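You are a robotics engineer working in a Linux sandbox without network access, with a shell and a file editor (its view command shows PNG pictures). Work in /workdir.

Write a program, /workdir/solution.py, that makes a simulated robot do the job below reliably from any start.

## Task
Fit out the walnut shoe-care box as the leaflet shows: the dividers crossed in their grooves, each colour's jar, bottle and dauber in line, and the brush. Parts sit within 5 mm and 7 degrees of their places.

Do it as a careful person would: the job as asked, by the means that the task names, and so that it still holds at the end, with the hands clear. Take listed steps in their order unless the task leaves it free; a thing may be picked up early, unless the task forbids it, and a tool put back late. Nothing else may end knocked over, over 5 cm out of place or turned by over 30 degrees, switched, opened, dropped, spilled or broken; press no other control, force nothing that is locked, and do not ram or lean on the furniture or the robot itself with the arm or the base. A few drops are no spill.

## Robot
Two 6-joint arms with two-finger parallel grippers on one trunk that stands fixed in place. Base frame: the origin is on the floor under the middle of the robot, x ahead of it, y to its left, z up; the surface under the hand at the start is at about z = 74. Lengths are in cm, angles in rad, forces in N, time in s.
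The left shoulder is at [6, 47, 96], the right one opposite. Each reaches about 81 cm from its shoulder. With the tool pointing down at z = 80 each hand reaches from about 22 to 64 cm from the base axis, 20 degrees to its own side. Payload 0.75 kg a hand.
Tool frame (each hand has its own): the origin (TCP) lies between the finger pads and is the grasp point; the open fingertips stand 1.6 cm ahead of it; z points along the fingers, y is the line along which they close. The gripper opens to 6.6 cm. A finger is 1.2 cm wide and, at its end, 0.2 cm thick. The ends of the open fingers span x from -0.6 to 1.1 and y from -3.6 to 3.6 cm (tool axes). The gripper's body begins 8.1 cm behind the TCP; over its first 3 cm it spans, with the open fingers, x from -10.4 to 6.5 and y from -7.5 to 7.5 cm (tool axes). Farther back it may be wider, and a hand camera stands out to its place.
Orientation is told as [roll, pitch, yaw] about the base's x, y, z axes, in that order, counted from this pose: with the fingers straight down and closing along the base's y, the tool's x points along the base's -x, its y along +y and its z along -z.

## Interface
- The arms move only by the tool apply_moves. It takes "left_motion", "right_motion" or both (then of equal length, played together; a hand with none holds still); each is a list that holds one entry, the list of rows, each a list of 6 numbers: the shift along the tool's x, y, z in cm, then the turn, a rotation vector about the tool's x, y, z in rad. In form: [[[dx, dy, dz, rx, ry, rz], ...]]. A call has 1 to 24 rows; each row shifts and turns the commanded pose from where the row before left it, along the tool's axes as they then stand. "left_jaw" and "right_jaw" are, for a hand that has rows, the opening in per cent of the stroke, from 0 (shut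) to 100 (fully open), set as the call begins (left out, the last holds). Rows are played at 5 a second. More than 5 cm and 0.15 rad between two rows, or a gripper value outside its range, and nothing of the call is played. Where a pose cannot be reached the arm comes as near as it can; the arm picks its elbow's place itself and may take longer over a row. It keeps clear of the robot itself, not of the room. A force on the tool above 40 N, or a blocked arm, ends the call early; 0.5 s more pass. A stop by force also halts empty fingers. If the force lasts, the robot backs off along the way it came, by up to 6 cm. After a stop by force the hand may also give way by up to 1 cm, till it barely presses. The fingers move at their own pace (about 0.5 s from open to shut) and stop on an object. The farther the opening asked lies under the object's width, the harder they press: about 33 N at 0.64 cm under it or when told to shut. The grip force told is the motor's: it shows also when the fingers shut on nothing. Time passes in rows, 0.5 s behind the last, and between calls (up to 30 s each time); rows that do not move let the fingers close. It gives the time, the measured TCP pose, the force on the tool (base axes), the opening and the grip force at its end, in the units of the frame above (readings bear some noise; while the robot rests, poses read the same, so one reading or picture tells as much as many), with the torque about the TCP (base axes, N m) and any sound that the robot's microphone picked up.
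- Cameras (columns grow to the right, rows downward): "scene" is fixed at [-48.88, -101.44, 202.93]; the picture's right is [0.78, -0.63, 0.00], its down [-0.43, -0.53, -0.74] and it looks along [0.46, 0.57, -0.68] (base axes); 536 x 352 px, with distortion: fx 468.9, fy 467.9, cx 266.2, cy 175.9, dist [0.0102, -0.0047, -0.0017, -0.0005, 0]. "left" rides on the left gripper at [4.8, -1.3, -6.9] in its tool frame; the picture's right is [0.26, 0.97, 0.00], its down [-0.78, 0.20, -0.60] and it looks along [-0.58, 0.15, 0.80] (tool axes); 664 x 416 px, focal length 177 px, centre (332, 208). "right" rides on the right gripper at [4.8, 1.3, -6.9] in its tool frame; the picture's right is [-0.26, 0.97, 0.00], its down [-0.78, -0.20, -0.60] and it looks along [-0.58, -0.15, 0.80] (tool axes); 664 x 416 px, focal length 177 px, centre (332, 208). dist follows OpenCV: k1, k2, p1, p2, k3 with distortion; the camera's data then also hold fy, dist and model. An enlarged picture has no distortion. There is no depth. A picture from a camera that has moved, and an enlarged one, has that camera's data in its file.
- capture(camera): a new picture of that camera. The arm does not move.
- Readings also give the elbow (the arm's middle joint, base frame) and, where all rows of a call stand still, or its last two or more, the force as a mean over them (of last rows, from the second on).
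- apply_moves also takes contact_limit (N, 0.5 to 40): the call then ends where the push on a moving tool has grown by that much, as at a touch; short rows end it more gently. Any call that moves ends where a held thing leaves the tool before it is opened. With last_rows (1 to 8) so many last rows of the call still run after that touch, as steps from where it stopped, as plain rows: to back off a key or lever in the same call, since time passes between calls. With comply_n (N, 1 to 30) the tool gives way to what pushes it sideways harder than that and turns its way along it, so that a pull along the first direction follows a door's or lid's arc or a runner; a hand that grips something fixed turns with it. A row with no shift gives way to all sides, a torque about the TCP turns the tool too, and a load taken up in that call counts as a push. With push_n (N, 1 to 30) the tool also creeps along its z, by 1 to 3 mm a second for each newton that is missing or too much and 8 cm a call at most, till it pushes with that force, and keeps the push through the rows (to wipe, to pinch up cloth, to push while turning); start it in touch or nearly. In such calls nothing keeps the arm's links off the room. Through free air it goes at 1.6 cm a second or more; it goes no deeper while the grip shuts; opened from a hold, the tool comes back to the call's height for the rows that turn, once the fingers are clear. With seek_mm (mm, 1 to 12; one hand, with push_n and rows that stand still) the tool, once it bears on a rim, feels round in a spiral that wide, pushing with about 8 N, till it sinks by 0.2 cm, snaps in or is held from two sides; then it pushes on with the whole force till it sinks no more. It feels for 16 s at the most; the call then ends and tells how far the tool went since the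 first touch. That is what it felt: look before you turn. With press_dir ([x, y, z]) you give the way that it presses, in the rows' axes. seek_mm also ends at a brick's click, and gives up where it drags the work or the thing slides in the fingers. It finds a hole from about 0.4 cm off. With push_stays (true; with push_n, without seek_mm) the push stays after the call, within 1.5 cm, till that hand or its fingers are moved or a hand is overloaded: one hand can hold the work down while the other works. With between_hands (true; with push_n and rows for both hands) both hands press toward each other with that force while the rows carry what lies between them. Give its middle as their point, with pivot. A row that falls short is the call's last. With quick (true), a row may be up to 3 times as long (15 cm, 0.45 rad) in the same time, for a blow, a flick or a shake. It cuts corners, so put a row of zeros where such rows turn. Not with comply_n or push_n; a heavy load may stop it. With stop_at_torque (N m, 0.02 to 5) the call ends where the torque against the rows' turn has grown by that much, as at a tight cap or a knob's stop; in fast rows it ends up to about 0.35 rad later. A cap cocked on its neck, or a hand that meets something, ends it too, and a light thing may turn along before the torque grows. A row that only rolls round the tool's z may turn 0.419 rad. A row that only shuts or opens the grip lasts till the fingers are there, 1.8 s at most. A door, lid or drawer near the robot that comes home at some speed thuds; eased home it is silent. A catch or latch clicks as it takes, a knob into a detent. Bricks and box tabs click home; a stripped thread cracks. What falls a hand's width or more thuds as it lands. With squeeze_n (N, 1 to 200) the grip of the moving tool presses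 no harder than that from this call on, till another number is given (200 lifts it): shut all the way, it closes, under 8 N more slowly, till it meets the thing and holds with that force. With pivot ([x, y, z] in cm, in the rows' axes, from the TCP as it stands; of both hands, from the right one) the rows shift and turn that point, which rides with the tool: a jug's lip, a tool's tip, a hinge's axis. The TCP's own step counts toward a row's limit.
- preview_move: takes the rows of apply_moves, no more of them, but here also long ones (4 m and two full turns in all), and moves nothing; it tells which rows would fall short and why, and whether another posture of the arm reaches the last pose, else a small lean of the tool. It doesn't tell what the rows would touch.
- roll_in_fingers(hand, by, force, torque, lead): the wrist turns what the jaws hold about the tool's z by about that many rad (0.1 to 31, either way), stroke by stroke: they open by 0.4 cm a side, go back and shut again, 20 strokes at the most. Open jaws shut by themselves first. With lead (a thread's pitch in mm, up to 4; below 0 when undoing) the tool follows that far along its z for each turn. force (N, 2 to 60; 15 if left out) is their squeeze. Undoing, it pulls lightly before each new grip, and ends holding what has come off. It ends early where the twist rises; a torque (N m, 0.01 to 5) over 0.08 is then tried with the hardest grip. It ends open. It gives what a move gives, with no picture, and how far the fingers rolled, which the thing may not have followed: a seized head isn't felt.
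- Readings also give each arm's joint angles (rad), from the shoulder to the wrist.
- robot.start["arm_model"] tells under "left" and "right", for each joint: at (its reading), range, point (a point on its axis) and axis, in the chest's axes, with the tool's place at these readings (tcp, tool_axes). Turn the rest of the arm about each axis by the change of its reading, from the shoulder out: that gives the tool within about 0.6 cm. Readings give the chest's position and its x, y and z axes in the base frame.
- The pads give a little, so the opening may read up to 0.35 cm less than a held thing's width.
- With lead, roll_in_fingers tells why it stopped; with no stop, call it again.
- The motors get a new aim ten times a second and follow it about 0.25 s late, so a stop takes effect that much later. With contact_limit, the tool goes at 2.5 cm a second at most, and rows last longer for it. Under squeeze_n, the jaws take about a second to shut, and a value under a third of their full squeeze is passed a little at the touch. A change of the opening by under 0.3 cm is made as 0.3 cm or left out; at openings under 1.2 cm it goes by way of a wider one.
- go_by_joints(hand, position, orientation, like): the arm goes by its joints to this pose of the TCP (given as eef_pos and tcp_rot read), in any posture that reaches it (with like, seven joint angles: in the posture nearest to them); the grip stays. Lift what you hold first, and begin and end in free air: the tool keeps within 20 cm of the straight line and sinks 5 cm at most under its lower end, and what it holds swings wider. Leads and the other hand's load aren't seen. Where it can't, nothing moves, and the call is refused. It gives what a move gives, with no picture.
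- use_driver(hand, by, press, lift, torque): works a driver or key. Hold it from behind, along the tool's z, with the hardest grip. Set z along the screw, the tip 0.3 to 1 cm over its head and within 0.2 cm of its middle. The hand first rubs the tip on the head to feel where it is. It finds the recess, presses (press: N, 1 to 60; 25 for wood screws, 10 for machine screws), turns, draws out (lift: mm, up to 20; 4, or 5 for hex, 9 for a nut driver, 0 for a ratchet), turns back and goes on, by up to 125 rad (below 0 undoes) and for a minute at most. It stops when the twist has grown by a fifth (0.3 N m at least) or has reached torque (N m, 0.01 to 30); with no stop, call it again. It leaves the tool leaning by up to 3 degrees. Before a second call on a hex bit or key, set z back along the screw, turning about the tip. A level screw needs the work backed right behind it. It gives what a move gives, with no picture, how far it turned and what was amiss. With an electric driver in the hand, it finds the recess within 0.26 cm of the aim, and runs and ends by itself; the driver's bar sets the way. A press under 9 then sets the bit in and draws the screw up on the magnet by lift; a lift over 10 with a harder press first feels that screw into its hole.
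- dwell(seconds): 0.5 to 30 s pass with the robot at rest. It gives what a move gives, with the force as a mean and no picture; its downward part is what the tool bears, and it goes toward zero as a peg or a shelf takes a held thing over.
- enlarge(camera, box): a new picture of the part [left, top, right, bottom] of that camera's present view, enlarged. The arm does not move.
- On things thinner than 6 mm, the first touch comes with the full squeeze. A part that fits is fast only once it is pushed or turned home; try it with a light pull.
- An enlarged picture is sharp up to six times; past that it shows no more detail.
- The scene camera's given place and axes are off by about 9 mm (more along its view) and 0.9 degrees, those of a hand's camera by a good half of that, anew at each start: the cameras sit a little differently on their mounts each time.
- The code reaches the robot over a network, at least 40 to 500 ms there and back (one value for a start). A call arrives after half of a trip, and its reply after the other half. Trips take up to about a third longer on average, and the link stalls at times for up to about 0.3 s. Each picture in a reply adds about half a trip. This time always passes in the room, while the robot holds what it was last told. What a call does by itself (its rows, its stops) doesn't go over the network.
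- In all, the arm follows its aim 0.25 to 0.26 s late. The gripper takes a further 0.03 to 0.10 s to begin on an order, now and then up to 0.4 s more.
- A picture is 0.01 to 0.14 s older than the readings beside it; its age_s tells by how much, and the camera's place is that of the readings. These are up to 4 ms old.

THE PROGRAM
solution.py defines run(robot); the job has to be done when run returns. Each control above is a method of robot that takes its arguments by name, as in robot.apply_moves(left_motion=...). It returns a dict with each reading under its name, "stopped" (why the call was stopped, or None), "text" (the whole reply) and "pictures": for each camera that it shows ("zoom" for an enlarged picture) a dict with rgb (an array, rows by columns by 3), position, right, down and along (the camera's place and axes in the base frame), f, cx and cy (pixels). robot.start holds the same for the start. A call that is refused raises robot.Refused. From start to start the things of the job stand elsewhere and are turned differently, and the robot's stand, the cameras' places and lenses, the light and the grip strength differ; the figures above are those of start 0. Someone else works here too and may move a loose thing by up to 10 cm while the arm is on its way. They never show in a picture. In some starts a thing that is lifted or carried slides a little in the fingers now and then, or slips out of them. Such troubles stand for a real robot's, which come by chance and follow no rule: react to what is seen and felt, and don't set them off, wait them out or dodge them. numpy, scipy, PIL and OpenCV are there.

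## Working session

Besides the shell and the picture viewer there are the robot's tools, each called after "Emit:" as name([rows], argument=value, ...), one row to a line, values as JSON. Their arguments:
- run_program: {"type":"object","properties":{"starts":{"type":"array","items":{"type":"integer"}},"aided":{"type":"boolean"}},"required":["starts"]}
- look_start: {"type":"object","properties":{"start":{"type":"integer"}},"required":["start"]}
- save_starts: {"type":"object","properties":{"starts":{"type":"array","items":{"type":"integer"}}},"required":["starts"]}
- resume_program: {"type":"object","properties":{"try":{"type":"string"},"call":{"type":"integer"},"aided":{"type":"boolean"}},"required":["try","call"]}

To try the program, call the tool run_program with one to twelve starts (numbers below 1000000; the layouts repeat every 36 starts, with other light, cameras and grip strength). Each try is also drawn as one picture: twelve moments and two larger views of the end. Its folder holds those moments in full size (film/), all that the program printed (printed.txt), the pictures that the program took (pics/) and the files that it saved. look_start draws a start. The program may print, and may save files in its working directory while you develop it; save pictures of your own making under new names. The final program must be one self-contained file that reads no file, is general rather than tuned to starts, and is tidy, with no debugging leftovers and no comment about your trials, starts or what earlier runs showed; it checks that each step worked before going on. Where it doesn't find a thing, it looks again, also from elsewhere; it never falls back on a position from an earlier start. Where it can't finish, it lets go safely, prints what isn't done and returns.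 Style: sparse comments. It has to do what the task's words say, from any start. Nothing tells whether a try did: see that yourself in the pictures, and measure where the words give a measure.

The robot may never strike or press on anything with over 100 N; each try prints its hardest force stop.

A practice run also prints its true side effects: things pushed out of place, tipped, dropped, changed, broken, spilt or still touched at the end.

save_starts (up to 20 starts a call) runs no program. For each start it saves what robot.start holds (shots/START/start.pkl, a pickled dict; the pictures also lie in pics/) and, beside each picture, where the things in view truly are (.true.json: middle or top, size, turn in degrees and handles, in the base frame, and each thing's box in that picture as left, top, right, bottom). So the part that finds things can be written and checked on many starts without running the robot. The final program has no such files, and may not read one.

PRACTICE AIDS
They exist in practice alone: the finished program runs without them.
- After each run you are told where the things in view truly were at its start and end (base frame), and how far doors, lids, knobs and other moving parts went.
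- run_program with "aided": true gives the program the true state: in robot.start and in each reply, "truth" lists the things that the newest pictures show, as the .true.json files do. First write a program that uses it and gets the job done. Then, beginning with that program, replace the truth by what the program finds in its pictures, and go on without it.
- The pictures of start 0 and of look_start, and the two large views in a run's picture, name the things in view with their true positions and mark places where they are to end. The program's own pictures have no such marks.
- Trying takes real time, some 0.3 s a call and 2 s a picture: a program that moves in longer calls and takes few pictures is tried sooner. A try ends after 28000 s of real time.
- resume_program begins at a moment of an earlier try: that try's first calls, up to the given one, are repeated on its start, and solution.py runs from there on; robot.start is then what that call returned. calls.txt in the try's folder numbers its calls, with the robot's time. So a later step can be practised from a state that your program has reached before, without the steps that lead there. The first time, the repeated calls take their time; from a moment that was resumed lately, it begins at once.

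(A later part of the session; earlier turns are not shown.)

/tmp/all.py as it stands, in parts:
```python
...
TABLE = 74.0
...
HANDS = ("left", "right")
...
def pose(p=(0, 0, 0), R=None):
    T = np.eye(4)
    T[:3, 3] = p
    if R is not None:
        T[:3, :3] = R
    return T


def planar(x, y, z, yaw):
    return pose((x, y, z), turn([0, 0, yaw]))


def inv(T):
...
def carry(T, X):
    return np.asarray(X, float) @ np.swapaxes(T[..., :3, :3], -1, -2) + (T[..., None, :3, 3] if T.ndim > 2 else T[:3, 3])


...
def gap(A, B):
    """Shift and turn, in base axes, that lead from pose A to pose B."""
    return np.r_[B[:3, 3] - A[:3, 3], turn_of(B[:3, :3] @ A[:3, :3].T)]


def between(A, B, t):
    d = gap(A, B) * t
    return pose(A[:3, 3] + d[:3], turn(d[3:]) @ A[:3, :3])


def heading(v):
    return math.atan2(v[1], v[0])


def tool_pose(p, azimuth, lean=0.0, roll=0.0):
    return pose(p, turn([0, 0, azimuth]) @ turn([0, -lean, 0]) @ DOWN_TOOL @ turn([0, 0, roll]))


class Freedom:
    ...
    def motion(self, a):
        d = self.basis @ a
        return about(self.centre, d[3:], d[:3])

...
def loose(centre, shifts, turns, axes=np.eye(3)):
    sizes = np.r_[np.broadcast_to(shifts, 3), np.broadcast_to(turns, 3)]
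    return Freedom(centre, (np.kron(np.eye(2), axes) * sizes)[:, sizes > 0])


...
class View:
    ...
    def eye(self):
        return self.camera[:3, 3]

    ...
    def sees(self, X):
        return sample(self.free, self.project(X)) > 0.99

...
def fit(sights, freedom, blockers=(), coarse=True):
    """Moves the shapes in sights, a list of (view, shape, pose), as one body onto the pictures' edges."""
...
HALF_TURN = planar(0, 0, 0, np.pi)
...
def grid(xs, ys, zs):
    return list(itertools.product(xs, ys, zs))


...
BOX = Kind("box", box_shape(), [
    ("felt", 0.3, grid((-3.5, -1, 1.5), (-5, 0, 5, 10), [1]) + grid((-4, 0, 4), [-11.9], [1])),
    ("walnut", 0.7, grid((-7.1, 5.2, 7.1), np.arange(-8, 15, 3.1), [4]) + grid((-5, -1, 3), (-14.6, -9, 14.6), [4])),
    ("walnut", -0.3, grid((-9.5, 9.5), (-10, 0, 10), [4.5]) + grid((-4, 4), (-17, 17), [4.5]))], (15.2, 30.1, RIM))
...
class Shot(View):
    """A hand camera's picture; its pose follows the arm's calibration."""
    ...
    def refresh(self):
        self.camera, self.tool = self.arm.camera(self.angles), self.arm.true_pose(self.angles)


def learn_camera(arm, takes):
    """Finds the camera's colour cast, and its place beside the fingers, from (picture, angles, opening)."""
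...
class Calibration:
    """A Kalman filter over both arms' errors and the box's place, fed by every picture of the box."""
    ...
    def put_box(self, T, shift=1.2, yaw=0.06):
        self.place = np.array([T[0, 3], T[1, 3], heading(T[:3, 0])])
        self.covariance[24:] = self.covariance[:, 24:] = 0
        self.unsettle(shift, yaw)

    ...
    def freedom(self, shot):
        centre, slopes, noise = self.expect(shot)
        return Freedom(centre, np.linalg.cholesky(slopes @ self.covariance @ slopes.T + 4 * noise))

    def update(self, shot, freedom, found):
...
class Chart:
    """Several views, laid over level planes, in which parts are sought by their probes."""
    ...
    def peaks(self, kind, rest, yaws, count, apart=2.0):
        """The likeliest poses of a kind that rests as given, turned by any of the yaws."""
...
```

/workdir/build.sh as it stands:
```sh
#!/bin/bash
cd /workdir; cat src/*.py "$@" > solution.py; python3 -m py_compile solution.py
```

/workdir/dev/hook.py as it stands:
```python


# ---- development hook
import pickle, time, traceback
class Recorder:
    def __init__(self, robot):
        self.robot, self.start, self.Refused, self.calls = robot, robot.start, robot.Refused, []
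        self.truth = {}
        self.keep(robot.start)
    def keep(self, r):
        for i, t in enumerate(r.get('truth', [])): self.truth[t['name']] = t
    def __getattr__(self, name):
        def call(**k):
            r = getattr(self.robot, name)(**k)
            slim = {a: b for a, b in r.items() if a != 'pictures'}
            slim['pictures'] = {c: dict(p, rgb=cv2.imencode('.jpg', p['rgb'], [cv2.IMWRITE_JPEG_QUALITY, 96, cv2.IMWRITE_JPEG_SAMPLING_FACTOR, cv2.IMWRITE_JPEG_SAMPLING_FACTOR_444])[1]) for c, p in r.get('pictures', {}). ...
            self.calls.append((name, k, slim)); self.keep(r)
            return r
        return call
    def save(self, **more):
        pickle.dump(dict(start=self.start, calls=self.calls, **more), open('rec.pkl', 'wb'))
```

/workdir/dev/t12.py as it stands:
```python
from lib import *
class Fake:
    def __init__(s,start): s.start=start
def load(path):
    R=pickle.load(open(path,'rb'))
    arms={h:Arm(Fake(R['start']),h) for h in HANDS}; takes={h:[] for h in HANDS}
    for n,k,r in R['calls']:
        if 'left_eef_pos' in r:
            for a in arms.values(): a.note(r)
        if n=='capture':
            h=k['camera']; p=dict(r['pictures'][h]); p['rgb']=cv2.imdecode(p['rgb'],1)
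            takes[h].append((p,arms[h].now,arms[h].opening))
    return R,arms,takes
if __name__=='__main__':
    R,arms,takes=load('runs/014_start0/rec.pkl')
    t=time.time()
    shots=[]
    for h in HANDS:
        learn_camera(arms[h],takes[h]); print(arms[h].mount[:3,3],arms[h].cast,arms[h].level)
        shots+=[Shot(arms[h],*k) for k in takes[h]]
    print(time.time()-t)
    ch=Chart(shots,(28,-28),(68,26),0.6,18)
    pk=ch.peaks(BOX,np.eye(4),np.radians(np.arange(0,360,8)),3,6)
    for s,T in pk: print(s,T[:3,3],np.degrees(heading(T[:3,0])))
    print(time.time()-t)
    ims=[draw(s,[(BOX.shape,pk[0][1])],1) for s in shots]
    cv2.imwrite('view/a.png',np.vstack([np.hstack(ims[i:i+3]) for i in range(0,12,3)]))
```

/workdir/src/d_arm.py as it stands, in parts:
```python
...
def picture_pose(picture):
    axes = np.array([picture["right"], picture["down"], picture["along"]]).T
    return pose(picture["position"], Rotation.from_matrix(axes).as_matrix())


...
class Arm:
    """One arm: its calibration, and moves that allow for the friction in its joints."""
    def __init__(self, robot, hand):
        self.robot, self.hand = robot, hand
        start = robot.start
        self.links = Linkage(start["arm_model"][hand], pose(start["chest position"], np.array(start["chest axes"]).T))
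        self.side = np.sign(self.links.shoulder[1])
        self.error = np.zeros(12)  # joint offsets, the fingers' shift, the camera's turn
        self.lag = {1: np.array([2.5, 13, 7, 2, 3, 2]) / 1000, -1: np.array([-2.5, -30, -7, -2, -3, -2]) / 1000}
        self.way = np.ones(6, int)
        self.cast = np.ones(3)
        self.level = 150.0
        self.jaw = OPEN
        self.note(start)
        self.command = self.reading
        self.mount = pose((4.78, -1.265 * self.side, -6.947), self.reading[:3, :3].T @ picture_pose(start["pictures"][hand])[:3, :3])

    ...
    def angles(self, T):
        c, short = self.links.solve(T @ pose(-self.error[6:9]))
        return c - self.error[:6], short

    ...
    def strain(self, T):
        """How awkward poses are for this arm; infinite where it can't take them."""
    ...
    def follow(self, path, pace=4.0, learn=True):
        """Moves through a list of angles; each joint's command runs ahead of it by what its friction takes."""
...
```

```bash
cd /workdir && python3 - <<'E'
p='/workdir/src/d_arm.py'; s=open(p).read()
s=s.replace('''pose((4.78, -1.265 * self.side, -6.947), self.reading[:3, :3].T @ picture_pose(start["pictures"][hand])[:3, :3])''','''inv(self.reading) @ picture_pose(start["pictures"][hand])''')
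open(p,'w').write(s)
E
cat > dev/survey_exp.py <<'E'
SURVEY = [((33, 8, 100), -10, 10), ((52, 8, 99), -25, 22), ((44, 14, 100), -65, 15),
          ((54, 36, 99), -45, 5), ((44, 30, 99), 15, 12), ((30, 30, 101), 0, 0)]
def vantage(arm, target, distance, tried):
    radial = heading(target - arm.links.shoulder)
    T = np.array([tool_pose(target, radial + a, lean, roll) @ pose((-2.5, 0, -distance))
                  for a in np.radians(np.arange(-90, 91, 15)) for lean in np.radians(np.arange(-10, 51, 10)) for roll in (-0.8, 0, 0.8)])
    c = arm.angles(T)[0]
    cost = arm.strain(T) + 9 * (T[:, 2, 3] < TABLE + 15)
    for other in tried:
        cost += 4 * np.exp(-((c - other) ** 2).sum(1) / 0.8)
    return c[cost.argmin()]
def run(robot):
    robot = Recorder(robot)
    arms = [Arm(robot, h) for h in HANDS]
    park = lambda a: a.angles(tool_pose((30, 42 * a.side, 106), -0.2 * a.side, 0.1))[0]
    for a in arms: a.follow([park(a)])
    takes = {}
    shots = []
    for a in arms:
        takes = []
        for (x, y, z), az, lean in SURVEY:
            T = tool_pose((x, y * a.side, z), np.radians(az * a.side), np.radians(lean))
            a.follow([a.angles(T)[0]])
            takes.append((robot.capture(camera=a.hand)['pictures'][a.hand], a.now, a.opening))
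        learn_camera(a, takes)
        shots += [Shot(a, *t) for t in takes]
        a.follow([park(a)])
    B = Chart(shots, (28, -28), (68, 26), 0.6, 18).peaks(BOX, np.eye(4), np.radians(np.arange(0, 360, 8)), 1)[0][1]
    for a in arms:
        tried = []
        for dx, dy in ((0, 0), (0, 0), (0, 0), (10, 14 * a.side)):
            c = vantage(a, B[:3, 3] + (dx, dy, 3), 20, tried)
            tried.append(c)
            a.follow([c])
            robot.capture(camera=a.hand)
        a.follow([park(a)])
    robot.save()
E
./build.sh dev/hook.py dev/survey_exp.py
```

```text
(no output)
```

Emit:
run_program(starts=[1,2,3,4,5,6,7,8,9,10,11,12])

```text
start 1: the program ran to its end; ended at 89 s after 48 calls; force stops 0; side effects: none; picture: runs/016_start1/film.png
truly, at the start (base frame, cm): walnut shoe-care box middle [42.5, -3.6, 76.2], turned -82.0 degrees; long divider middle [26.3, -1.4, 76.5], turned -86.0 degrees; short divider middle [31.1, -25.8, 76.5], turned 11.0 degrees; short divider middle [31.9, -29.9, 76.5], turned 11.0 degrees; short divider middle [32.7, -34.0, 76.5], turned 11.0 degrees; black polish jar middle [42.1, 17.6, 76.6], turned -109.0 degrees; black tint bottle middle [31.1, 25.7, 78.2], turned 136.0 degrees; black dauber middle [56.8, -31.3, 79.8], turned -72.0 degrees; brown polish jar middle [26.9, 15.7, 76.6], turned 118.0 degrees; brown tint bottle middle [66.6, 21.1, 78.2], turned 167.0 degrees; brown dauber middle [48.8, -33.9, 79.8], turned -72.0 degrees; red polish jar middle [56.8, 5.2, 76.6], turned -18.0 degrees; red tint bottle middle [25.2, 33.7, 78.2], turned 83.0 degrees; red dauber middle [44.8, -35.2, 79.8], turned -72.0 degrees; blue polish jar middle [51.7, 25.7, 76.6], turned -166.0 degrees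; blue tint bottle middle [40.8, 28.8, 78.2], turned 119.0 degrees
truly, at the end (base frame, cm): walnut shoe-care box middle [42.5, -3.6, 76.2], turned -82.0 degrees; long divider middle [26.3, -1.4, 76.5], turned -86.0 degrees; short divider middle [31.1, -25.8, 76.5], turned 11.0 degrees; short divider middle [31.9, -29.9, 76.5], turned 11.0 degrees; short divider middle [32.7, -34.0, 76.5], turned 11.0 degrees; black polish jar middle [42.1, 17.6, 76.6], turned -109.0 degrees; black tint bottle middle [31.1, 25.7, 78.2], turned 136.0 degrees; black dauber middle [56.8, -31.3, 79.8], turned -72.0 degrees; brown polish jar middle [26.9, 15.7, 76.6], turned 118.0 degrees; brown tint bottle middle [66.6, 21.1, 78.2], turned 167.0 degrees; brown dauber middle [48.8, -33.9, 79.8], turned -72.0 degrees; red polish jar middle [56.8, 5.2, 76.6], turned -18.0 degrees; red tint bottle middle [25.2, 33.7, 78.2], turned 83.0 degrees; red dauber middle [44.8, -35.2, 79.8], turned -72.0 degrees; blue polish jar middle [51.7, 25.7, 76.6], turned -166.0 degrees; blue tint bottle middle [40.8, 28.8, 78.2], turned 119.0 degrees

start 2: the program ran to its end; ended at 99 s after 48 calls; force stops 0; side effects: none; picture: runs/016_start2/film.png
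truly, at the start (base frame, cm): walnut shoe-care box middle [43.7, -3.3, 76.2], turned -90.0 degrees; long divider middle [27.1, -9.9, 76.5], turned -77.0 degrees; short divider middle [29.0, -26.2, 76.5], turned 11.0 degrees; short divider middle [29.8, -30.3, 76.5], turned 11.0 degrees; short divider middle [30.6, -34.4, 76.5], turned 11.0 degrees; black polish jar middle [56.1, 5.8, 76.6], turned 167.0 degrees; black tint bottle middle [27.1, 26.4, 78.2], turned -138.0 degrees; black dauber middle [54.2, -31.9, 79.8], turned -77.0 degrees; brown polish jar middle [27.6, 16.0, 76.6], turned -70.0 degrees; brown tint bottle middle [53.7, 27.0, 78.2], turned -90.0 degrees; brown dauber middle [46.1, -33.9, 79.8], turned -77.0 degrees; red polish jar middle [55.8, 19.1, 76.6], turned -69.0 degrees; red tint bottle middle [28.3, 37.6, 78.2], turned -85.0 degrees; red dauber middle [42.0, -34.8, 79.8], turned -77.0 degrees; blue polish jar middle [37.5, 18.1, 76.6], turned -69.0 degrees; blue tint bottle middle [45.0, 26.9, 78.2], turned 148.0 degrees
truly, at the end (base frame, cm): walnut shoe-care box middle [43.7, -3.3, 76.2], turned -90.0 degrees; long divider middle [27.1, -9.9, 76.5], turned -77.0 degrees; short divider middle [29.0, -26.2, 76.5], turned 11.0 degrees; short divider middle [29.8, -30.3, 76.5], turned 11.0 degrees; short divider middle [30.6, -34.4, 76.5], turned 11.0 degrees; black polish jar middle [56.1, 5.8, 76.6], turned 167.0 degrees; black dauber middle [54.2, -31.9, 79.8], turned -77.0 degrees; brown polish jar middle [27.6, 16.0, 76.6], turned -70.0 degrees; brown tint bottle middle [53.7, 27.0, 78.2], turned -90.0 degrees; brown dauber middle [46.1, -33.9, 79.8], turned -77.0 degrees; red polish jar middle [55.8, 19.1, 76.6], turned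 -69.0 degrees; red tint bottle middle [28.3, 37.6, 78.2], turned -85.0 degrees; red dauber middle [42.0, -34.8, 79.8], turned -77.0 degrees; blue polish jar middle [37.5, 18.1, 76.6], turned -69.0 degrees; blue tint bottle middle [45.0, 26.9, 78.2], turned 148.0 degrees; blue dauber middle [50.2, -32.9, 79.8], turned -77.0 degrees

start 3: the program ran to its end; ended at 93 s after 47 calls; force stops 0; side effects: none; picture: runs/016_start3/film.png
truly, at the start (base frame, cm): walnut shoe-care box middle [51.3, -3.5, 76.2], turned -94.0 degrees; long divider middle [34.4, -1.5, 76.5], turned -74.0 degrees; short divider middle [35.2, -27.1, 76.5], turned -2.0 degrees; short divider middle [35.0, -31.3, 76.5], turned -2.0 degrees; short divider middle [34.8, -35.5, 76.5], turned -2.0 degrees; black polish jar middle [63.9, 27.3, 76.6], turned -67.0 degrees; black tint bottle middle [39.3, 30.8, 78.2], turned 70.0 degrees; black dauber middle [58.1, -32.1, 79.8], turned -87.0 degrees; brown polish jar middle [31.1, 39.5, 76.6], turned 3.0 degrees; brown tint bottle middle [56.0, 25.0, 78.2], turned -87.0 degrees; brown dauber middle [49.7, -32.5, 79.8], turned -87.0 degrees; red polish jar middle [55.8, 17.8, 76.6], turned -90.0 degrees; red tint bottle middle [32.3, 19.4, 78.2], turned -157.0 degrees; red dauber middle [45.5, -32.7, 79.8], turned -87.0 degrees; blue polish jar middle [45.1, 18.1, 76.6], turned -40.0 degrees; blue tint bottle middle [46.9, 26.1, 78.2], turned -84.0 degrees
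truly, at the end (base frame, cm): walnut shoe-care box middle [51.3, -3.5, 76.2], turned -94.0 degrees; long divider middle [34.4, -1.5, 76.5], turned -74.0 degrees; short divider middle [35.2, -27.1, 76.5], turned -2.0 degrees; short divider middle [35.0, -31.3, 76.5], turned -2.0 degrees; short divider middle [34.8, -35.5, 76.5], turned -2.0 degrees; black tint bottle middle [39.3, 30.8, 78.2], turned 70.0 degrees; black dauber middle [58.1, -32.1, 79.8], turned -87.0 degrees; brown tint bottle middle [56.0, 25.0, 78.2], turned -87.0 degrees; brown dauber middle [49.7, -32.5, 79.8], turned -87.0 degrees; red polish jar middle [55.8, 17.8, 76.6], turned -90.0 degrees; red tint bottle middle [32.3, 19.4, 78.2], turned -157.0 degrees; red dauber middle [45.5, -32.7, 79.8], turned -87.0 degrees; blue polish jar middle [45.1, 18.1, 76.6], turned -40.0 degrees; blue tint bottle middle [46.9, 26.1, 78.2], turned -84.0 degrees; blue dauber middle [53.9, -32.3, 79.8], turned -87.0 degrees; buffing brush middle [56.3, -24.1, 76.5], turned -95.0 degrees

start 4: the program ran to its end; ended at 108 s after 47 calls; force stops 0; side effects: none; picture: runs/016_start4/film.png
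truly, at the start (base frame, cm): walnut shoe-care box middle [44.2, -5.4, 76.2], turned -90.0 degrees; long divider middle [26.7, -4.9, 76.5], turned -97.0 degrees; short divider middle [28.0, -23.7, 76.5], turned -3.0 degrees; short divider middle [27.8, -27.9, 76.5], turned -3.0 degrees; short divider middle [27.6, -32.0, 76.5], turned -3.0 degrees; black polish jar middle [56.7, 4.5, 76.6], turned 119.0 degrees; black tint bottle middle [47.4, 23.8, 78.2], turned 92.0 degrees; black dauber middle [53.3, -26.9, 79.8], turned -88.0 degrees; brown polish jar middle [25.6, 18.1, 76.6], turned -12.0 degrees; brown tint bottle middle [47.2, 14.7, 78.2], turned -76.0 degrees; brown dauber middle [44.9, -27.3, 79.8], turned -88.0 degrees; red polish jar middle [55.0, 15.4, 76.6], turned -33.0 degrees; red tint bottle middle [30.2, 30.4, 78.2], turned -2.0 degrees; red dauber middle [40.7, -27.4, 79.8], turned -88.0 degrees; blue polish jar middle [36.6, 16.2, 76.6], turned -62.0 degrees; blue tint bottle middle [56.2, 24.4, 78.2], turned -21.0 degrees
truly, at the end (base frame, cm): walnut shoe-care box middle [44.2, -5.4, 76.2], turned -90.0 degrees; long divider middle [26.7, -4.9, 76.5], turned -97.0 degrees; short divider middle [28.0, -23.7, 76.5], turned -3.0 degrees; short divider middle [27.8, -27.9, 76.5], turned -3.0 degrees; short divider middle [27.6, -32.0, 76.5], turned -3.0 degrees; black polish jar middle [56.7, 4.5, 76.6], turned 119.0 degrees; black tint bottle middle [47.4, 23.8, 78.2], turned 92.0 degrees; black dauber middle [53.3, -26.9, 79.8], turned -88.0 degrees; brown polish jar middle [25.6, 18.1, 76.6], turned -12.0 degrees; brown tint bottle middle [47.2, 14.7, 78.2], turned -76.0 degrees; brown dauber middle [44.9, -27.3, 79.8], turned -88.0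 degrees; red polish jar middle [55.0, 15.4, 76.6], turned -33.0 degrees; red tint bottle middle [30.2, 30.4, 78.2], turned -2.0 degrees; red dauber middle [40.7, -27.4, 79.8], turned -88.0 degrees; blue polish jar middle [36.6, 16.2, 76.6], turned -62.0 degrees; blue tint bottle middle [56.2, 24.4, 78.2], turned -21.0 degrees

start 5: the program ran to its end; ended at 101 s after 47 calls; force stops 0; side effects: none; picture: runs/016_start5/film.png
truly, at the start (base frame, cm): walnut shoe-care box middle [48.3, -8.7, 76.2], turned 96.0 degrees; long divider middle [26.7, -7.3, 76.5], turned -89.0 degrees; short divider middle [29.5, -30.1, 76.5], turned -13.0 degrees; short divider middle [28.5, -34.2, 76.5], turned -13.0 degrees; short divider middle [27.6, -38.3, 76.5], turned -13.0 degrees; black polish jar middle [38.7, 15.4, 76.6], turned -133.0 degrees; black tint bottle middle [39.6, 23.9, 78.2], turned 46.0 degrees; black dauber middle [55.6, -40.0, 79.8], turned -92.0 degrees; brown polish jar middle [34.5, 5.8, 76.6], turned -83.0 degrees; brown tint bottle middle [47.5, 25.9, 78.2], turned -108.0 degrees; brown dauber middle [47.2, -39.8, 79.8], turned -92.0 degrees; red polish jar middle [58.6, 11.7, 76.6], turned -100.0 degrees; red tint bottle middle [56.7, 29.4, 78.2], turned 78.0 degrees; red dauber middle [43.0, -39.7, 79.8], turned -92.0 degrees; blue polish jar middle [58.4, 22.0, 76.6], turned 171.0 degrees; blue tint bottle middle [26.5, 25.6, 78.2], turned 40.0 degrees
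truly, at the end (base frame, cm): walnut shoe-care box middle [48.3, -8.7, 76.2], turned 96.0 degrees; long divider middle [26.7, -7.3, 76.5], turned -89.0 degrees; short divider middle [29.5, -30.1, 76.5], turned -13.0 degrees; short divider middle [28.5, -34.2, 76.5], turned -13.0 degrees; short divider middle [27.6, -38.3, 76.5], turned -13.0 degrees; black polish jar middle [38.7, 15.4, 76.6], turned -133.0 degrees; black tint bottle middle [39.6, 23.9, 78.2], turned 46.0 degrees; black dauber middle [55.6, -40.0, 79.8], turned -92.0 degrees; brown polish jar middle [34.5, 5.8, 76.6], turned -83.0 degrees; brown tint bottle middle [47.5, 25.9, 78.2], turned -108.0 degrees; brown dauber middle [47.2, -39.8, 79.8], turned -92.0 degrees; red polish jar middle [58.6, 11.7, 76.6], turned -100.0 degrees; red dauber middle [43.0, -39.7, 79.8], turned -92.0 degrees; blue polish jar middle [58.4, 22.0, 76.6], turned 171.0 degrees; blue tint bottle middle [26.5, 25.6, 78.2], turned 40.0 degrees; blue dauber middle [51.4, -39.9, 79.8], turned -92.0 degrees

start 6: the program ran to its end; ended at 108 s after 47 calls; force stops 0; side effects: none; picture: runs/016_start6/film.png
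truly, at the start (base frame, cm): walnut shoe-care box middle [52.4, 1.2, 76.2], turned -89.0 degrees; long divider middle [36.6, -0.2, 76.5], turned -105.0 degrees; short divider middle [39.0, -18.4, 76.5], turned -5.0 degrees; short divider middle [38.7, -22.6, 76.5], turned -5.0 degrees; short divider middle [38.3, -26.8, 76.5], turned -5.0 degrees; black polish jar middle [55.9, 23.3, 76.6], turned -120.0 degrees; black tint bottle middle [45.4, 34.1, 78.2], turned -127.0 degrees; black dauber middle [63.0, -28.8, 79.8], turned -100.0 degrees; brown polish jar middle [35.2, 25.6, 76.6], turned -97.0 degrees; brown tint bottle middle [67.1, 11.8, 78.2], turned -172.0 degrees; brown dauber middle [54.8, -27.3, 79.8], turned -100.0 degrees; red polish jar middle [65.1, 34.8, 76.6], turned 49.0 degrees; red tint bottle middle [64.0, 22.9, 78.2], turned -175.0 degrees; red dauber middle [50.6, -26.6, 79.8], turned -100.0 degrees; blue polish jar middle [47.3, 23.3, 76.6], turned -53.0 degrees; blue tint bottle middle [67.6, -7.9, 78.2], turned -101.0 degrees
truly, at the end (base frame, cm): walnut shoe-care box middle [52.4, 1.2, 76.2], turned -89.0 degrees; long divider middle [36.6, -0.2, 76.5], turned -105.0 degrees; short divider middle [39.0, -18.4, 76.5], turned -5.0 degrees; short divider middle [38.7, -22.6, 76.5], turned -5.0 degrees; short divider middle [38.3, -26.8, 76.5], turned -5.0 degrees; black polish jar middle [55.9, 23.3, 76.6], turned -120.0 degrees; black tint bottle middle [45.4, 34.1, 78.2], turned -127.0 degrees; black dauber middle [63.0, -28.8, 79.8], turned -100.0 degrees; brown polish jar middle [35.2, 25.6, 76.6], turned -97.0 degrees; brown tint bottle middle [67.1, 11.8, 78.2], turned -172.0 degrees; brown dauber middle [54.8, -27.3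, 79.8], turned -100.0 degrees; red polish jar middle [65.1, 34.8, 76.6], turned 49.0 degrees; red tint bottle middle [64.0, 22.9, 78.2], turned -175.0 degrees; red dauber middle [50.6, -26.6, 79.8], turned -100.0 degrees; blue polish jar middle [47.3, 23.3, 76.6], turned -53.0 degrees; blue tint bottle middle [67.6, -7.9, 78.2], turned -101.0 degrees

start 7: the program ran to its end; ended at 92 s after 47 calls; force stops 0; side effects: none; picture: runs/016_start7/film.png
truly, at the start (base frame, cm): walnut shoe-care box middle [49.5, -2.4, 76.2], turned -87.0 degrees; long divider middle [33.4, -6.3, 76.5], turned -102.0 degrees; short divider middle [38.9, -23.7, 76.5], turned -21.0 degrees; short divider middle [37.4, -27.7, 76.5], turned -21.0 degrees; short divider middle [35.9, -31.6, 76.5], turned -21.0 degrees; black polish jar middle [52.4, 20.3, 76.6], turned -84.0 degrees; black tint bottle middle [41.1, 30.1, 78.2], turned 111.0 degrees; black dauber middle [61.1, -35.0, 79.8], turned -88.0 degrees; brown polish jar middle [30.8, 13.5, 76.6], turned -79.0 degrees; brown tint bottle middle [51.5, 30.2, 78.2], turned 159.0 degrees; brown dauber middle [52.7, -35.3, 79.8], turned -88.0 degrees; red polish jar middle [62.9, -5.3, 76.6], turned 168.0 degrees; red tint bottle middle [62.6, 20.5, 78.2], turned 61.0 degrees; red dauber middle [48.5, -35.5, 79.8], turned -88.0 degrees; blue polish jar middle [44.8, 18.3, 76.6], turned -48.0 degrees; blue tint bottle middle [32.1, 25.1, 78.2], turned 96.0 degrees
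truly, at the end (base frame, cm): walnut shoe-care box middle [49.5, -2.4, 76.2], turned -87.0 degrees; long divider middle [33.4, -6.3, 76.5], turned -102.0 degrees; short divider middle [38.9, -23.7, 76.5], turned -21.0 degrees; short divider middle [37.4, -27.7, 76.5], turned -21.0 degrees; short divider middle [35.9, -31.6, 76.5], turned -21.0 degrees; black polish jar middle [52.4, 20.3, 76.6], turned -84.0 degrees; black tint bottle middle [41.1, 30.1, 78.2], turned 111.0 degrees; black dauber middle [61.1, -35.0, 79.8], turned -88.0 degrees; brown polish jar middle [30.8, 13.5, 76.6], turned -79.0 degrees; brown tint bottle middle [51.5, 30.2, 78.2], turned 159.0 degrees; brown dauber middle [52.7, -35.3, 79.8], turned -88.0 degrees; red polish jar middle [62.9, -5.3, 76.6], turned 168.0 degrees; red tint bottle middle [62.6, 20.5, 78.2], turned 61.0 degrees; red dauber middle [48.5, -35.5, 79.8], turned -88.0 degrees; blue polish jar middle [44.8, 18.3, 76.6], turned -48.0 degrees; blue tint bottle middle [32.1, 25.1, 78.2], turned 96.0 degrees

start 8: the program ran to its end; ended at 93 s after 49 calls; force stops 0; side effects: none; picture: runs/016_start8/film.png
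truly, at the start (base frame, cm): walnut shoe-care box middle [48.4, 1.7, 76.2], turned -109.0 degrees; long divider middle [30.1, -2.1, 76.5], turned -73.0 degrees; short divider middle [32.9, -19.2, 76.5], turned 3.0 degrees; short divider middle [33.1, -23.4, 76.5], turned 3.0 degrees; short divider middle [33.3, -27.6, 76.5], turned 3.0 degrees; black polish jar middle [45.5, 26.1, 76.6], turned 83.0 degrees; black tint bottle middle [37.6, 32.4, 78.2], turned 92.0 degrees; black dauber middle [58.3, -26.5, 79.8], turned -80.0 degrees; brown polish jar middle [25.2, 18.3, 76.6], turned -113.0 degrees; brown tint bottle middle [67.9, 29.0, 78.2], turned -145.0 degrees; brown dauber middle [50.0, -28.0, 79.8], turned -80.0 degrees; red polish jar middle [56.9, 23.1, 76.6], turned -7.0 degrees; red tint bottle middle [37.7, 24.5, 78.2], turned -75.0 degrees; red dauber middle [45.8, -28.7, 79.8], turned -80.0 degrees; blue polish jar middle [26.2, 38.8, 76.6], turned 63.0 degrees; blue tint bottle middle [46.1, 35.5, 78.2], turned -168.0 degrees
truly, at the end (base frame, cm): walnut shoe-care box middle [48.4, 1.7, 76.2], turned -109.0 degrees; long divider middle [30.1, -2.1, 76.5], turned -73.0 degrees; short divider middle [32.9, -19.2, 76.5], turned 3.0 degrees; short divider middle [33.1, -23.4, 76.5], turned 3.0 degrees; short divider middle [33.3, -27.6, 76.5], turned 3.0 degrees; black polish jar middle [45.5, 26.1, 76.6], turned 83.0 degrees; black tint bottle middle [37.6, 32.4, 78.2], turned 92.0 degrees; black dauber middle [58.3, -26.5, 79.8], turned -80.0 degrees; brown polish jar middle [25.2, 18.3, 76.6], turned -113.0 degrees; brown tint bottle middle [67.9, 29.0, 78.2], turned -145.0 degrees; brown dauber middle [50.0, -28.0, 79.8], turned -80.0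 degrees; red polish jar middle [56.9, 23.1, 76.6], turned -7.0 degrees; red tint bottle middle [37.7, 24.5, 78.2], turned -75.0 degrees; red dauber middle [45.8, -28.7, 79.8], turned -80.0 degrees; blue polish jar middle [26.2, 38.8, 76.6], turned 63.0 degrees; blue tint bottle middle [46.1, 35.5, 78.2], turned -168.0 degrees

start 9: the program ran to its end; ended at 104 s after 48 calls; force stops 0; side effects: none; picture: runs/016_start9/film.png
truly, at the start (base frame, cm): walnut shoe-care box middle [40.5, -13.6, 76.2], turned -90.0 degrees; long divider middle [27.3, -15.9, 76.5], turned -88.0 degrees; short divider middle [31.2, -33.6, 76.5], turned -2.0 degrees; short divider middle [31.1, -37.8, 76.5], turned -2.0 degrees; short divider middle [31.0, -42.0, 76.5], turned -2.0 degrees; black polish jar middle [51.5, 11.8, 76.6], turned -26.0 degrees; black tint bottle middle [30.9, 9.4, 78.2], turned -177.0 degrees; black dauber middle [53.2, -40.8, 79.8], turned -86.0 degrees; brown polish jar middle [43.9, 8.9, 76.6], turned 167.0 degrees; brown tint bottle middle [55.2, 4.4, 78.2], turned 80.0 degrees; brown dauber middle [44.9, -41.4, 79.8], turned -86.0 degrees; red polish jar middle [62.5, 20.5, 76.6], turned -49.0 degrees; red tint bottle middle [25.1, 20.9, 78.2], turned 14.0 degrees; red dauber middle [40.7, -41.7, 79.8], turned -86.0 degrees; blue polish jar middle [55.0, -3.9, 76.6], turned -162.0 degrees; blue tint bottle middle [39.4, 17.7, 78.2], turned 36.0 degrees
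truly, at the end (base frame, cm): walnut shoe-care box middle [40.5, -13.6, 76.2], turned -90.0 degrees; long divider middle [27.3, -15.9, 76.5], turned -88.0 degrees; short divider middle [31.2, -33.6, 76.5], turned -2.0 degrees; short divider middle [31.1, -37.8, 76.5], turned -2.0 degrees; short divider middle [31.0, -42.0, 76.5], turned -2.0 degrees; black polish jar middle [51.5, 11.8, 76.6], turned -26.0 degrees; black tint bottle middle [30.9, 9.4, 78.2], turned -177.0 degrees; black dauber middle [53.2, -40.8, 79.8], turned -86.0 degrees; brown polish jar middle [43.9, 8.9, 76.6], turned 167.0 degrees; brown tint bottle middle [55.2, 4.4, 78.2], turned 80.0 degrees; brown dauber middle [44.9, -41.4, 79.8], turned -86.0 degrees; red polish jar middle [62.5, 20.5, 76.6], turned -49.0 degrees; red tint bottle middle [25.1, 20.9, 78.2], turned 14.0 degrees; red dauber middle [40.7, -41.7, 79.8], turned -86.0 degrees; blue polish jar middle [55.0, -3.9, 76.6], turned -162.0 degrees; blue tint bottle middle [39.4, 17.7, 78.2], turned 36.0 degrees

start 10: the program ran to its end; ended at 84 s after 48 calls; force stops 0; side effects: none; picture: runs/016_start10/film.png
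truly, at the start (base frame, cm): walnut shoe-care box middle [52.7, -11.5, 76.2], turned -90.0 degrees; long divider middle [39.1, -15.8, 76.5], turned -82.0 degrees; short divider middle [39.2, -33.8, 76.5], turned 16.0 degrees; short divider middle [40.4, -37.9, 76.5], turned 16.0 degrees; short divider middle [41.6, -41.9, 76.5], turned 16.0 degrees; black polish jar middle [66.1, -20.2, 76.6], turned 80.0 degrees; black tint bottle middle [44.9, 14.5, 78.2], turned -58.0 degrees; black dauber middle [65.8, -44.2, 79.8], turned -90.0 degrees; brown polish jar middle [36.6, 9.8, 76.6], turned 14.0 degrees; brown tint bottle middle [64.8, 2.0, 78.2], turned 97.0 degrees; brown dauber middle [57.4, -44.3, 79.8], turned -90.0 degrees; red polish jar middle [67.4, -12.4, 76.6], turned -92.0 degrees; red tint bottle middle [37.8, 27.4, 78.2], turned 169.0 degrees; red dauber middle [53.2, -44.3, 79.8], turned -90.0 degrees; blue polish jar middle [71.3, 20.4, 76.6], turned -64.0 degrees; blue tint bottle middle [53.2, 13.6, 78.2], turned 41.0 degrees
truly, at the end (base frame, cm): walnut shoe-care box middle [52.7, -11.5, 76.2], turned -90.0 degrees; long divider middle [39.1, -15.8, 76.5], turned -82.0 degrees; short divider middle [39.2, -33.8, 76.5], turned 16.0 degrees; short divider middle [40.4, -37.9, 76.5], turned 16.0 degrees; short divider middle [41.6, -41.9, 76.5], turned 16.0 degrees; black polish jar middle [66.1, -20.2, 76.6], turned 80.0 degrees; black tint bottle middle [44.9, 14.5, 78.2], turned -58.0 degrees; black dauber middle [65.8, -44.2, 79.8], turned -90.0 degrees; brown polish jar middle [36.6, 9.8, 76.6], turned 14.0 degrees; brown tint bottle middle [64.8, 2.0, 78.2], turned 97.0 degrees; brown dauber middle [57.4, -44.3, 79.8], turned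 -90.0 degrees; red polish jar middle [67.4, -12.4, 76.6], turned -92.0 degrees; red dauber middle [53.2, -44.3, 79.8], turned -90.0 degrees; blue polish jar middle [71.3, 20.4, 76.6], turned -64.0 degrees; blue tint bottle middle [53.2, 13.6, 78.2], turned 41.0 degrees; blue dauber middle [61.6, -44.3, 79.8], turned -90.0 degrees

start 11: the program ran to its end; ended at 108 s after 47 calls; force stops 0; side effects: none; picture: runs/016_start11/film.png
truly, at the start (base frame, cm): walnut shoe-care box middle [47.1, 5.4, 76.2], turned -92.0 degrees; long divider middle [31.2, 3.3, 76.5], turned -98.0 degrees; short divider middle [35.6, -16.8, 76.5], turned 2.0 degrees; short divider middle [35.7, -21.0, 76.5], turned 2.0 degrees; short divider middle [35.8, -25.2, 76.5], turned 2.0 degrees; black polish jar middle [59.4, 32.0, 76.6], turned -62.0 degrees; black tint bottle middle [35.1, 35.9, 78.2], turned 72.0 degrees; black dauber middle [59.6, -23.4, 79.8], turned -94.0 degrees; brown polish jar middle [32.5, 47.0, 76.6], turned -132.0 degrees; brown tint bottle middle [59.6, 42.6, 78.2], turned 159.0 degrees; brown dauber middle [51.2, -22.8, 79.8], turned -94.0 degrees; red polish jar middle [62.6, 1.1, 76.6], turned -69.0 degrees; red tint bottle middle [31.5, 27.0, 78.2], turned -136.0 degrees; red dauber middle [47.0, -22.5, 79.8], turned -94.0 degrees; blue polish jar middle [49.9, 27.8, 76.6], turned -75.0 degrees; blue tint bottle middle [48.4, 38.2, 78.2], turned 134.0 degrees
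truly, at the end (base frame, cm): walnut shoe-care box middle [47.1, 5.4, 76.2], turned -92.0 degrees; long divider middle [31.2, 3.3, 76.5], turned -98.0 degrees; short divider middle [35.6, -16.8, 76.5], turned 2.0 degrees; short divider middle [35.7, -21.0, 76.5], turned 2.0 degrees; short divider middle [35.8, -25.2, 76.5], turned 2.0 degrees; black polish jar middle [59.4, 32.0, 76.6], turned -62.0 degrees; black tint bottle middle [35.1, 35.9, 78.2], turned 72.0 degrees; black dauber middle [59.6, -23.4, 79.8], turned -94.0 degrees; brown polish jar middle [32.5, 47.0, 76.6], turned -132.0 degrees; brown tint bottle middle [59.6, 42.6, 78.2], turned 159.0 degrees; brown dauber middle [51.2, -22.8, 79.8], turned -94.0 degrees; red polish jar middle [62.6, 1.1, 76.6], turned -69.0 degrees; red tint bottle middle [31.5, 27.0, 78.2], turned -136.0 degrees; red dauber middle [47.0, -22.5, 79.8], turned -94.0 degrees; blue polish jar middle [49.9, 27.8, 76.6], turned -75.0 degrees; blue tint bottle middle [48.4, 38.2, 78.2], turned 134.0 degrees

start 12: the program ran to its end; ended at 97 s after 48 calls; force stops 0; side effects: none; picture: runs/016_start12/film.png
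truly, at the start (base frame, cm): walnut shoe-care box middle [42.9, -3.7, 76.2], turned -86.0 degrees; long divider middle [27.1, -4.4, 76.5], turned -105.0 degrees; short divider middle [35.8, -26.6, 76.5], turned -35.0 degrees; short divider middle [33.4, -30.0, 76.5], turned -35.0 degrees; short divider middle [30.9, -33.5, 76.5], turned -35.0 degrees; black polish jar middle [44.0, 22.6, 76.6], turned -99.0 degrees; black tint bottle middle [34.0, 29.9, 78.2], turned 93.0 degrees; black dauber middle [59.0, -31.4, 79.8], turned -81.0 degrees; brown polish jar middle [26.1, 13.6, 76.6], turned 104.0 degrees; brown tint bottle middle [58.9, 30.1, 78.2], turned 69.0 degrees; brown dauber middle [50.7, -32.8, 79.8], turned -81.0 degrees; red polish jar middle [57.6, 11.8, 76.6], turned 143.0 degrees; red tint bottle middle [25.7, 29.0, 78.2], turned -122.0 degrees; red dauber middle [46.5, -33.4, 79.8], turned -81.0 degrees; blue polish jar middle [33.8, 19.4, 76.6], turned -76.0 degrees; blue tint bottle middle [51.3, 25.6, 78.2], turned -78.0 degrees
truly, at the end (base frame, cm): walnut shoe-care box middle [42.9, -3.7, 76.2], turned -86.0 degrees; long divider middle [27.1, -4.4, 76.5], turned -105.0 degrees; short divider middle [35.8, -26.6, 76.5], turned -35.0 degrees; short divider middle [33.4, -30.0, 76.5], turned -35.0 degrees; short divider middle [30.9, -33.5, 76.5], turned -35.0 degrees; black polish jar middle [44.0, 22.6, 76.6], turned -99.0 degrees; black tint bottle middle [34.0, 29.9, 78.2], turned 93.0 degrees; black dauber middle [59.0, -31.4, 79.8], turned -81.0 degrees; brown polish jar middle [26.1, 13.6, 76.6], turned 104.0 degrees; brown tint bottle middle [58.9, 30.1, 78.2], turned 69.0 degrees; brown dauber middle [50.7, -32.8, 79.8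], turned -81.0 degrees; red polish jar middle [57.6, 11.8, 76.6], turned 143.0 degrees; red tint bottle middle [25.7, 29.0, 78.2], turned -122.0 degrees; red dauber middle [46.5, -33.4, 79.8], turned -81.0 degrees; blue polish jar middle [33.8, 19.4, 76.6], turned -76.0 degrees; blue tint bottle middle [51.3, 25.6, 78.2], turned -78.0 degrees
```

```bash
cd /workdir && cat > dev/t14.py <<'E'
from t12 import *
def truth(s):
    out={}
    for t in json.load(open(f'shots/{s%36}/pics/000_scene.true.json'))['things']+sum([json.load(open(f'shots/{s%36}/pics/000_{h}.true.json'))['things'] for h in HANDS],[]):
        n=t['name'].replace('polish ','').replace('tint ','').replace('buffing ','').replace('walnut shoe-care ','')
        T=planar(t['centre'][0],t['centre'][1],t['foot_top_z'][0],np.radians(t['yaw']+(90 if n=='box' else 0)))
        if not any(np.linalg.norm(T[:3,3]-U[:3,3])<.3 for U in out.get(n,[])): out.setdefault(n,[]).append(T)
    if 'blue dauber' not in out: out['blue dauber']=[between(out['black dauber'][0],out['brown dauber'][0],.5)]
    return out
def calibrated(s,verbose=False):
    R,arms,takes=load(f'runs/016_start{s}/rec.pkl')
    shots=[]
    for h in HANDS:
        learn_camera(arms[h],takes[h][:6]); shots+=[Shot(arms[h],*k) for k in takes[h]]
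    first=shots[:6]+shots[10:16]
    B=Chart(first,(28,-28),(68,26),0.6,18).peaks(BOX,np.eye(4),np.radians(np.arange(0,360,8)),1)[0][1]
    cal=Calibration([arms[h] for h in HANDS])
    probe=carry(B,grid((-6,0,6),(-12,-6,0,6,12),[4]))
    order=sorted(shots,key=lambda v:-v.sees(probe).mean()/np.linalg.norm(v.eye-B[:3,3])**.5)
    cands=[]
    for flip in (np.eye(4),HALF_TURN):
        for dy in (-3,3):
            T=B@pose((0,dy,0))@flip
            fs=[fit([(v,BOX.shape,T)],loose(B[:3,3],(1.5,2.0,1),(.03,.03,.08))) for v in order[:3]]
            cands.append((np.mean([f.score for f in fs]),max(fs,key=lambda f:f.score).motion@T))
    if verbose: print('cands',[round(c[0],2) for c in cands])
    cal.put_box(max(cands,key=lambda c:c[0])[1],1.5,.06)
    sc=[]
    for v in order:
        if v.sees(probe).mean()<.3: continue
        fr=cal.freedom(v); f=fit([(v,BOX.shape,cal.box)],fr)
        sc.append(f.score)
        if f.score>.25: cal.update(v,fr,f)
    for v in shots: v.refresh()
    if verbose: print(np.round(sc,2))
    return cal,shots
if __name__=='__main__':
  for s in range(1,13):
    t=time.time(); cal,shots=calibrated(s,True); tr=truth(s)
    d=gap(tr['box'][0],cal.box); print(s,'box err',d[:2],np.degrees(d[5]).round(1),'t',round(time.time()-t,1),(cal.arms[0].error[:6]*1000).round(),(cal.arms[1].error[:6]*1000).round())
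E
python3 dev/t14.py
```

```text
cands [np.float64(0.5), np.float64(0.5), np.float64(0.26), np.float64(0.26)]
[0.5  0.46 0.54 0.49 0.47 0.57 0.44 0.48 0.52 0.48 0.53 0.53 0.56 0.51]
1 box err [ 0.31  -0.129] -0.4 t 3.1 [-10.   3.  -2.  20. -21. -19.] [ 13.   3.  -8. -41.  -4. -49.]
cands [np.float64(0.48), np.float64(0.48), np.float64(0.25), np.float64(0.24)]
[0.48 0.52 0.45 0.49 0.44 0.48 0.47 0.59 0.49 0.54 0.62 0.53 0.49 0.48 0.56 0.57]
2 box err [0.086 0.198] 0.5 t 3.3 [ 23.   2.  -4. -41.  19.  13.] [-15.  -5.   5.  47. -16. -38.]
cands [np.float64(0.48), np.float64(0.47), np.float64(0.24), np.float64(0.23)]
[0.54 0.44 0.48 0.51 0.5  0.55 0.37 0.49 0.5  0.47 0.42 0.5  0.46 0.59 0.6  0.55 0.47]
3 box err [ 0.243 -0.133] 0.3 t 3.2 [ -0.   4.  -6.  -1. -10.  19.] [   3.    5.   -9.  -14.   -2. -118.]
cands [np.float64(0.49), np.float64(0.49), np.float64(0.23), np.float64(0.24)]
[0.49 0.54 0.44 0.45 0.43 0.42 0.38 0.44 0.47 0.44 0.51 0.46 0.6  0.39 0.53 0.49]
4 box err [-0.373  0.129] 0.5 t 3.1 [ 16.  -2.   3. -26.  40.  84.] [-8. -3.  1. 33. 18. 42.]
cands [np.float64(0.41), np.float64(0.5), np.float64(0.27), np.float64(0.31)]
[0.51 0.48 0.5  0.5  0.46 0.55 0.45 0.53 0.41 0.5  0.54 0.5  0.44 0.57 0.57 0.46 0.59]
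5 box err [-0.774 -0.394] -0.9 t 3.1 [-19.   4.  -1.  33.   6. -73.] [  4.   2.   1. -41.  60. -47.]
cands [np.float64(0.49), np.float64(0.49), np.float64(0.26), np.float64(0.26)]
[0.54 0.49 0.45 0.55 0.48 0.51 0.43 0.49 0.54 0.46 0.49 0.5  0.51 0.53 0.59 0.61]
6 box err [0.005 0.227] 0.5 t 2.8 [ 25.  -4.  -0. -54.  21.  25.] [ -6.  -4.   6.  23. -17. -74.]
cands [np.float64(0.48), np.float64(0.5), np.float64(0.26), np.float64(0.27)]
[0.53 0.46 0.5  0.42 0.51 0.51 0.54 0.43 0.53 0.41 0.48 0.53 0.46 0.51 0.59]
7 box err [-0.158 -0.126] -0.3 t 2.9 [-12.  -0.   4.  25. -11. -48.] [-17.  -3.   3.  35.  16. -27.]
cands [np.float64(0.5), np.float64(0.47), np.float64(0.26), np.float64(0.28)]
[0.5  0.52 0.48 0.53 0.45 0.49 0.47 0.54 0.53 0.46 0.51 0.57 0.52 0.49 0.62]
8 box err [ 0.126 -0.549] 0.0 t 2.7 [ -9.   5.  -8.  -3. -18. -37.] [  5.   4.  -0. -42.  10. -76.]
cands [np.float64(0.51), np.float64(0.48), np.float64(0.28), np.float64(0.27)]
[0.55 0.55 0.45 0.57 0.41 0.5  0.44 0.56 0.48 0.52 0.53 0.56 0.49 0.54 0.55]
9 box err [-0.775  0.113] 0.4 t 2.9 [ 23.  -0.  -0. -40.  57. -15.] [ 10.   0.   1. -20.  36. -42.]
cands [np.float64(0.52), np.float64(0.44), np.float64(0.27), np.float64(0.26)]
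[0.51 0.55 0.5  0.51 0.48 0.49 0.48 0.55 0.49 0.47 0.53 0.56 0.52 0.52 0.59 0.49]
10 box err [-0.658  0.148] -0.0 t 3.1 [ 13.  -4.   4. -19.  59. -21.] [-2. -1.  5. 14. 23. 27.]
cands [np.float64(0.39), np.float64(0.51), np.float64(0.22), np.float64(0.25)]
[0.48 0.53 0.51 0.41 0.42 0.49 0.52 0.46 0.42 0.5  0.53 0.47 0.47 0.56 0.59]
11 box err [-0.694 -0.145] -0.3 t 2.8 [-2. -4.  4.  1. 31. -5.] [ 24.   7.  -6. -74.  31.   5.]
cands [np.float64(0.47), np.float64(0.47), np.float64(0.24), np.float64(0.23)]
[0.5  0.49 0.42 0.56 0.48 0.46 0.53 0.5  0.51 0.49 0.54 0.58 0.53 0.55 0.5  0.58]
12 box err [ 0.014 -0.057] 0.1 t 2.9 [ 22.  -4.  -3. -51.  27.  -6.] [  5.   7.  -9. -11.   9. -21.]
```

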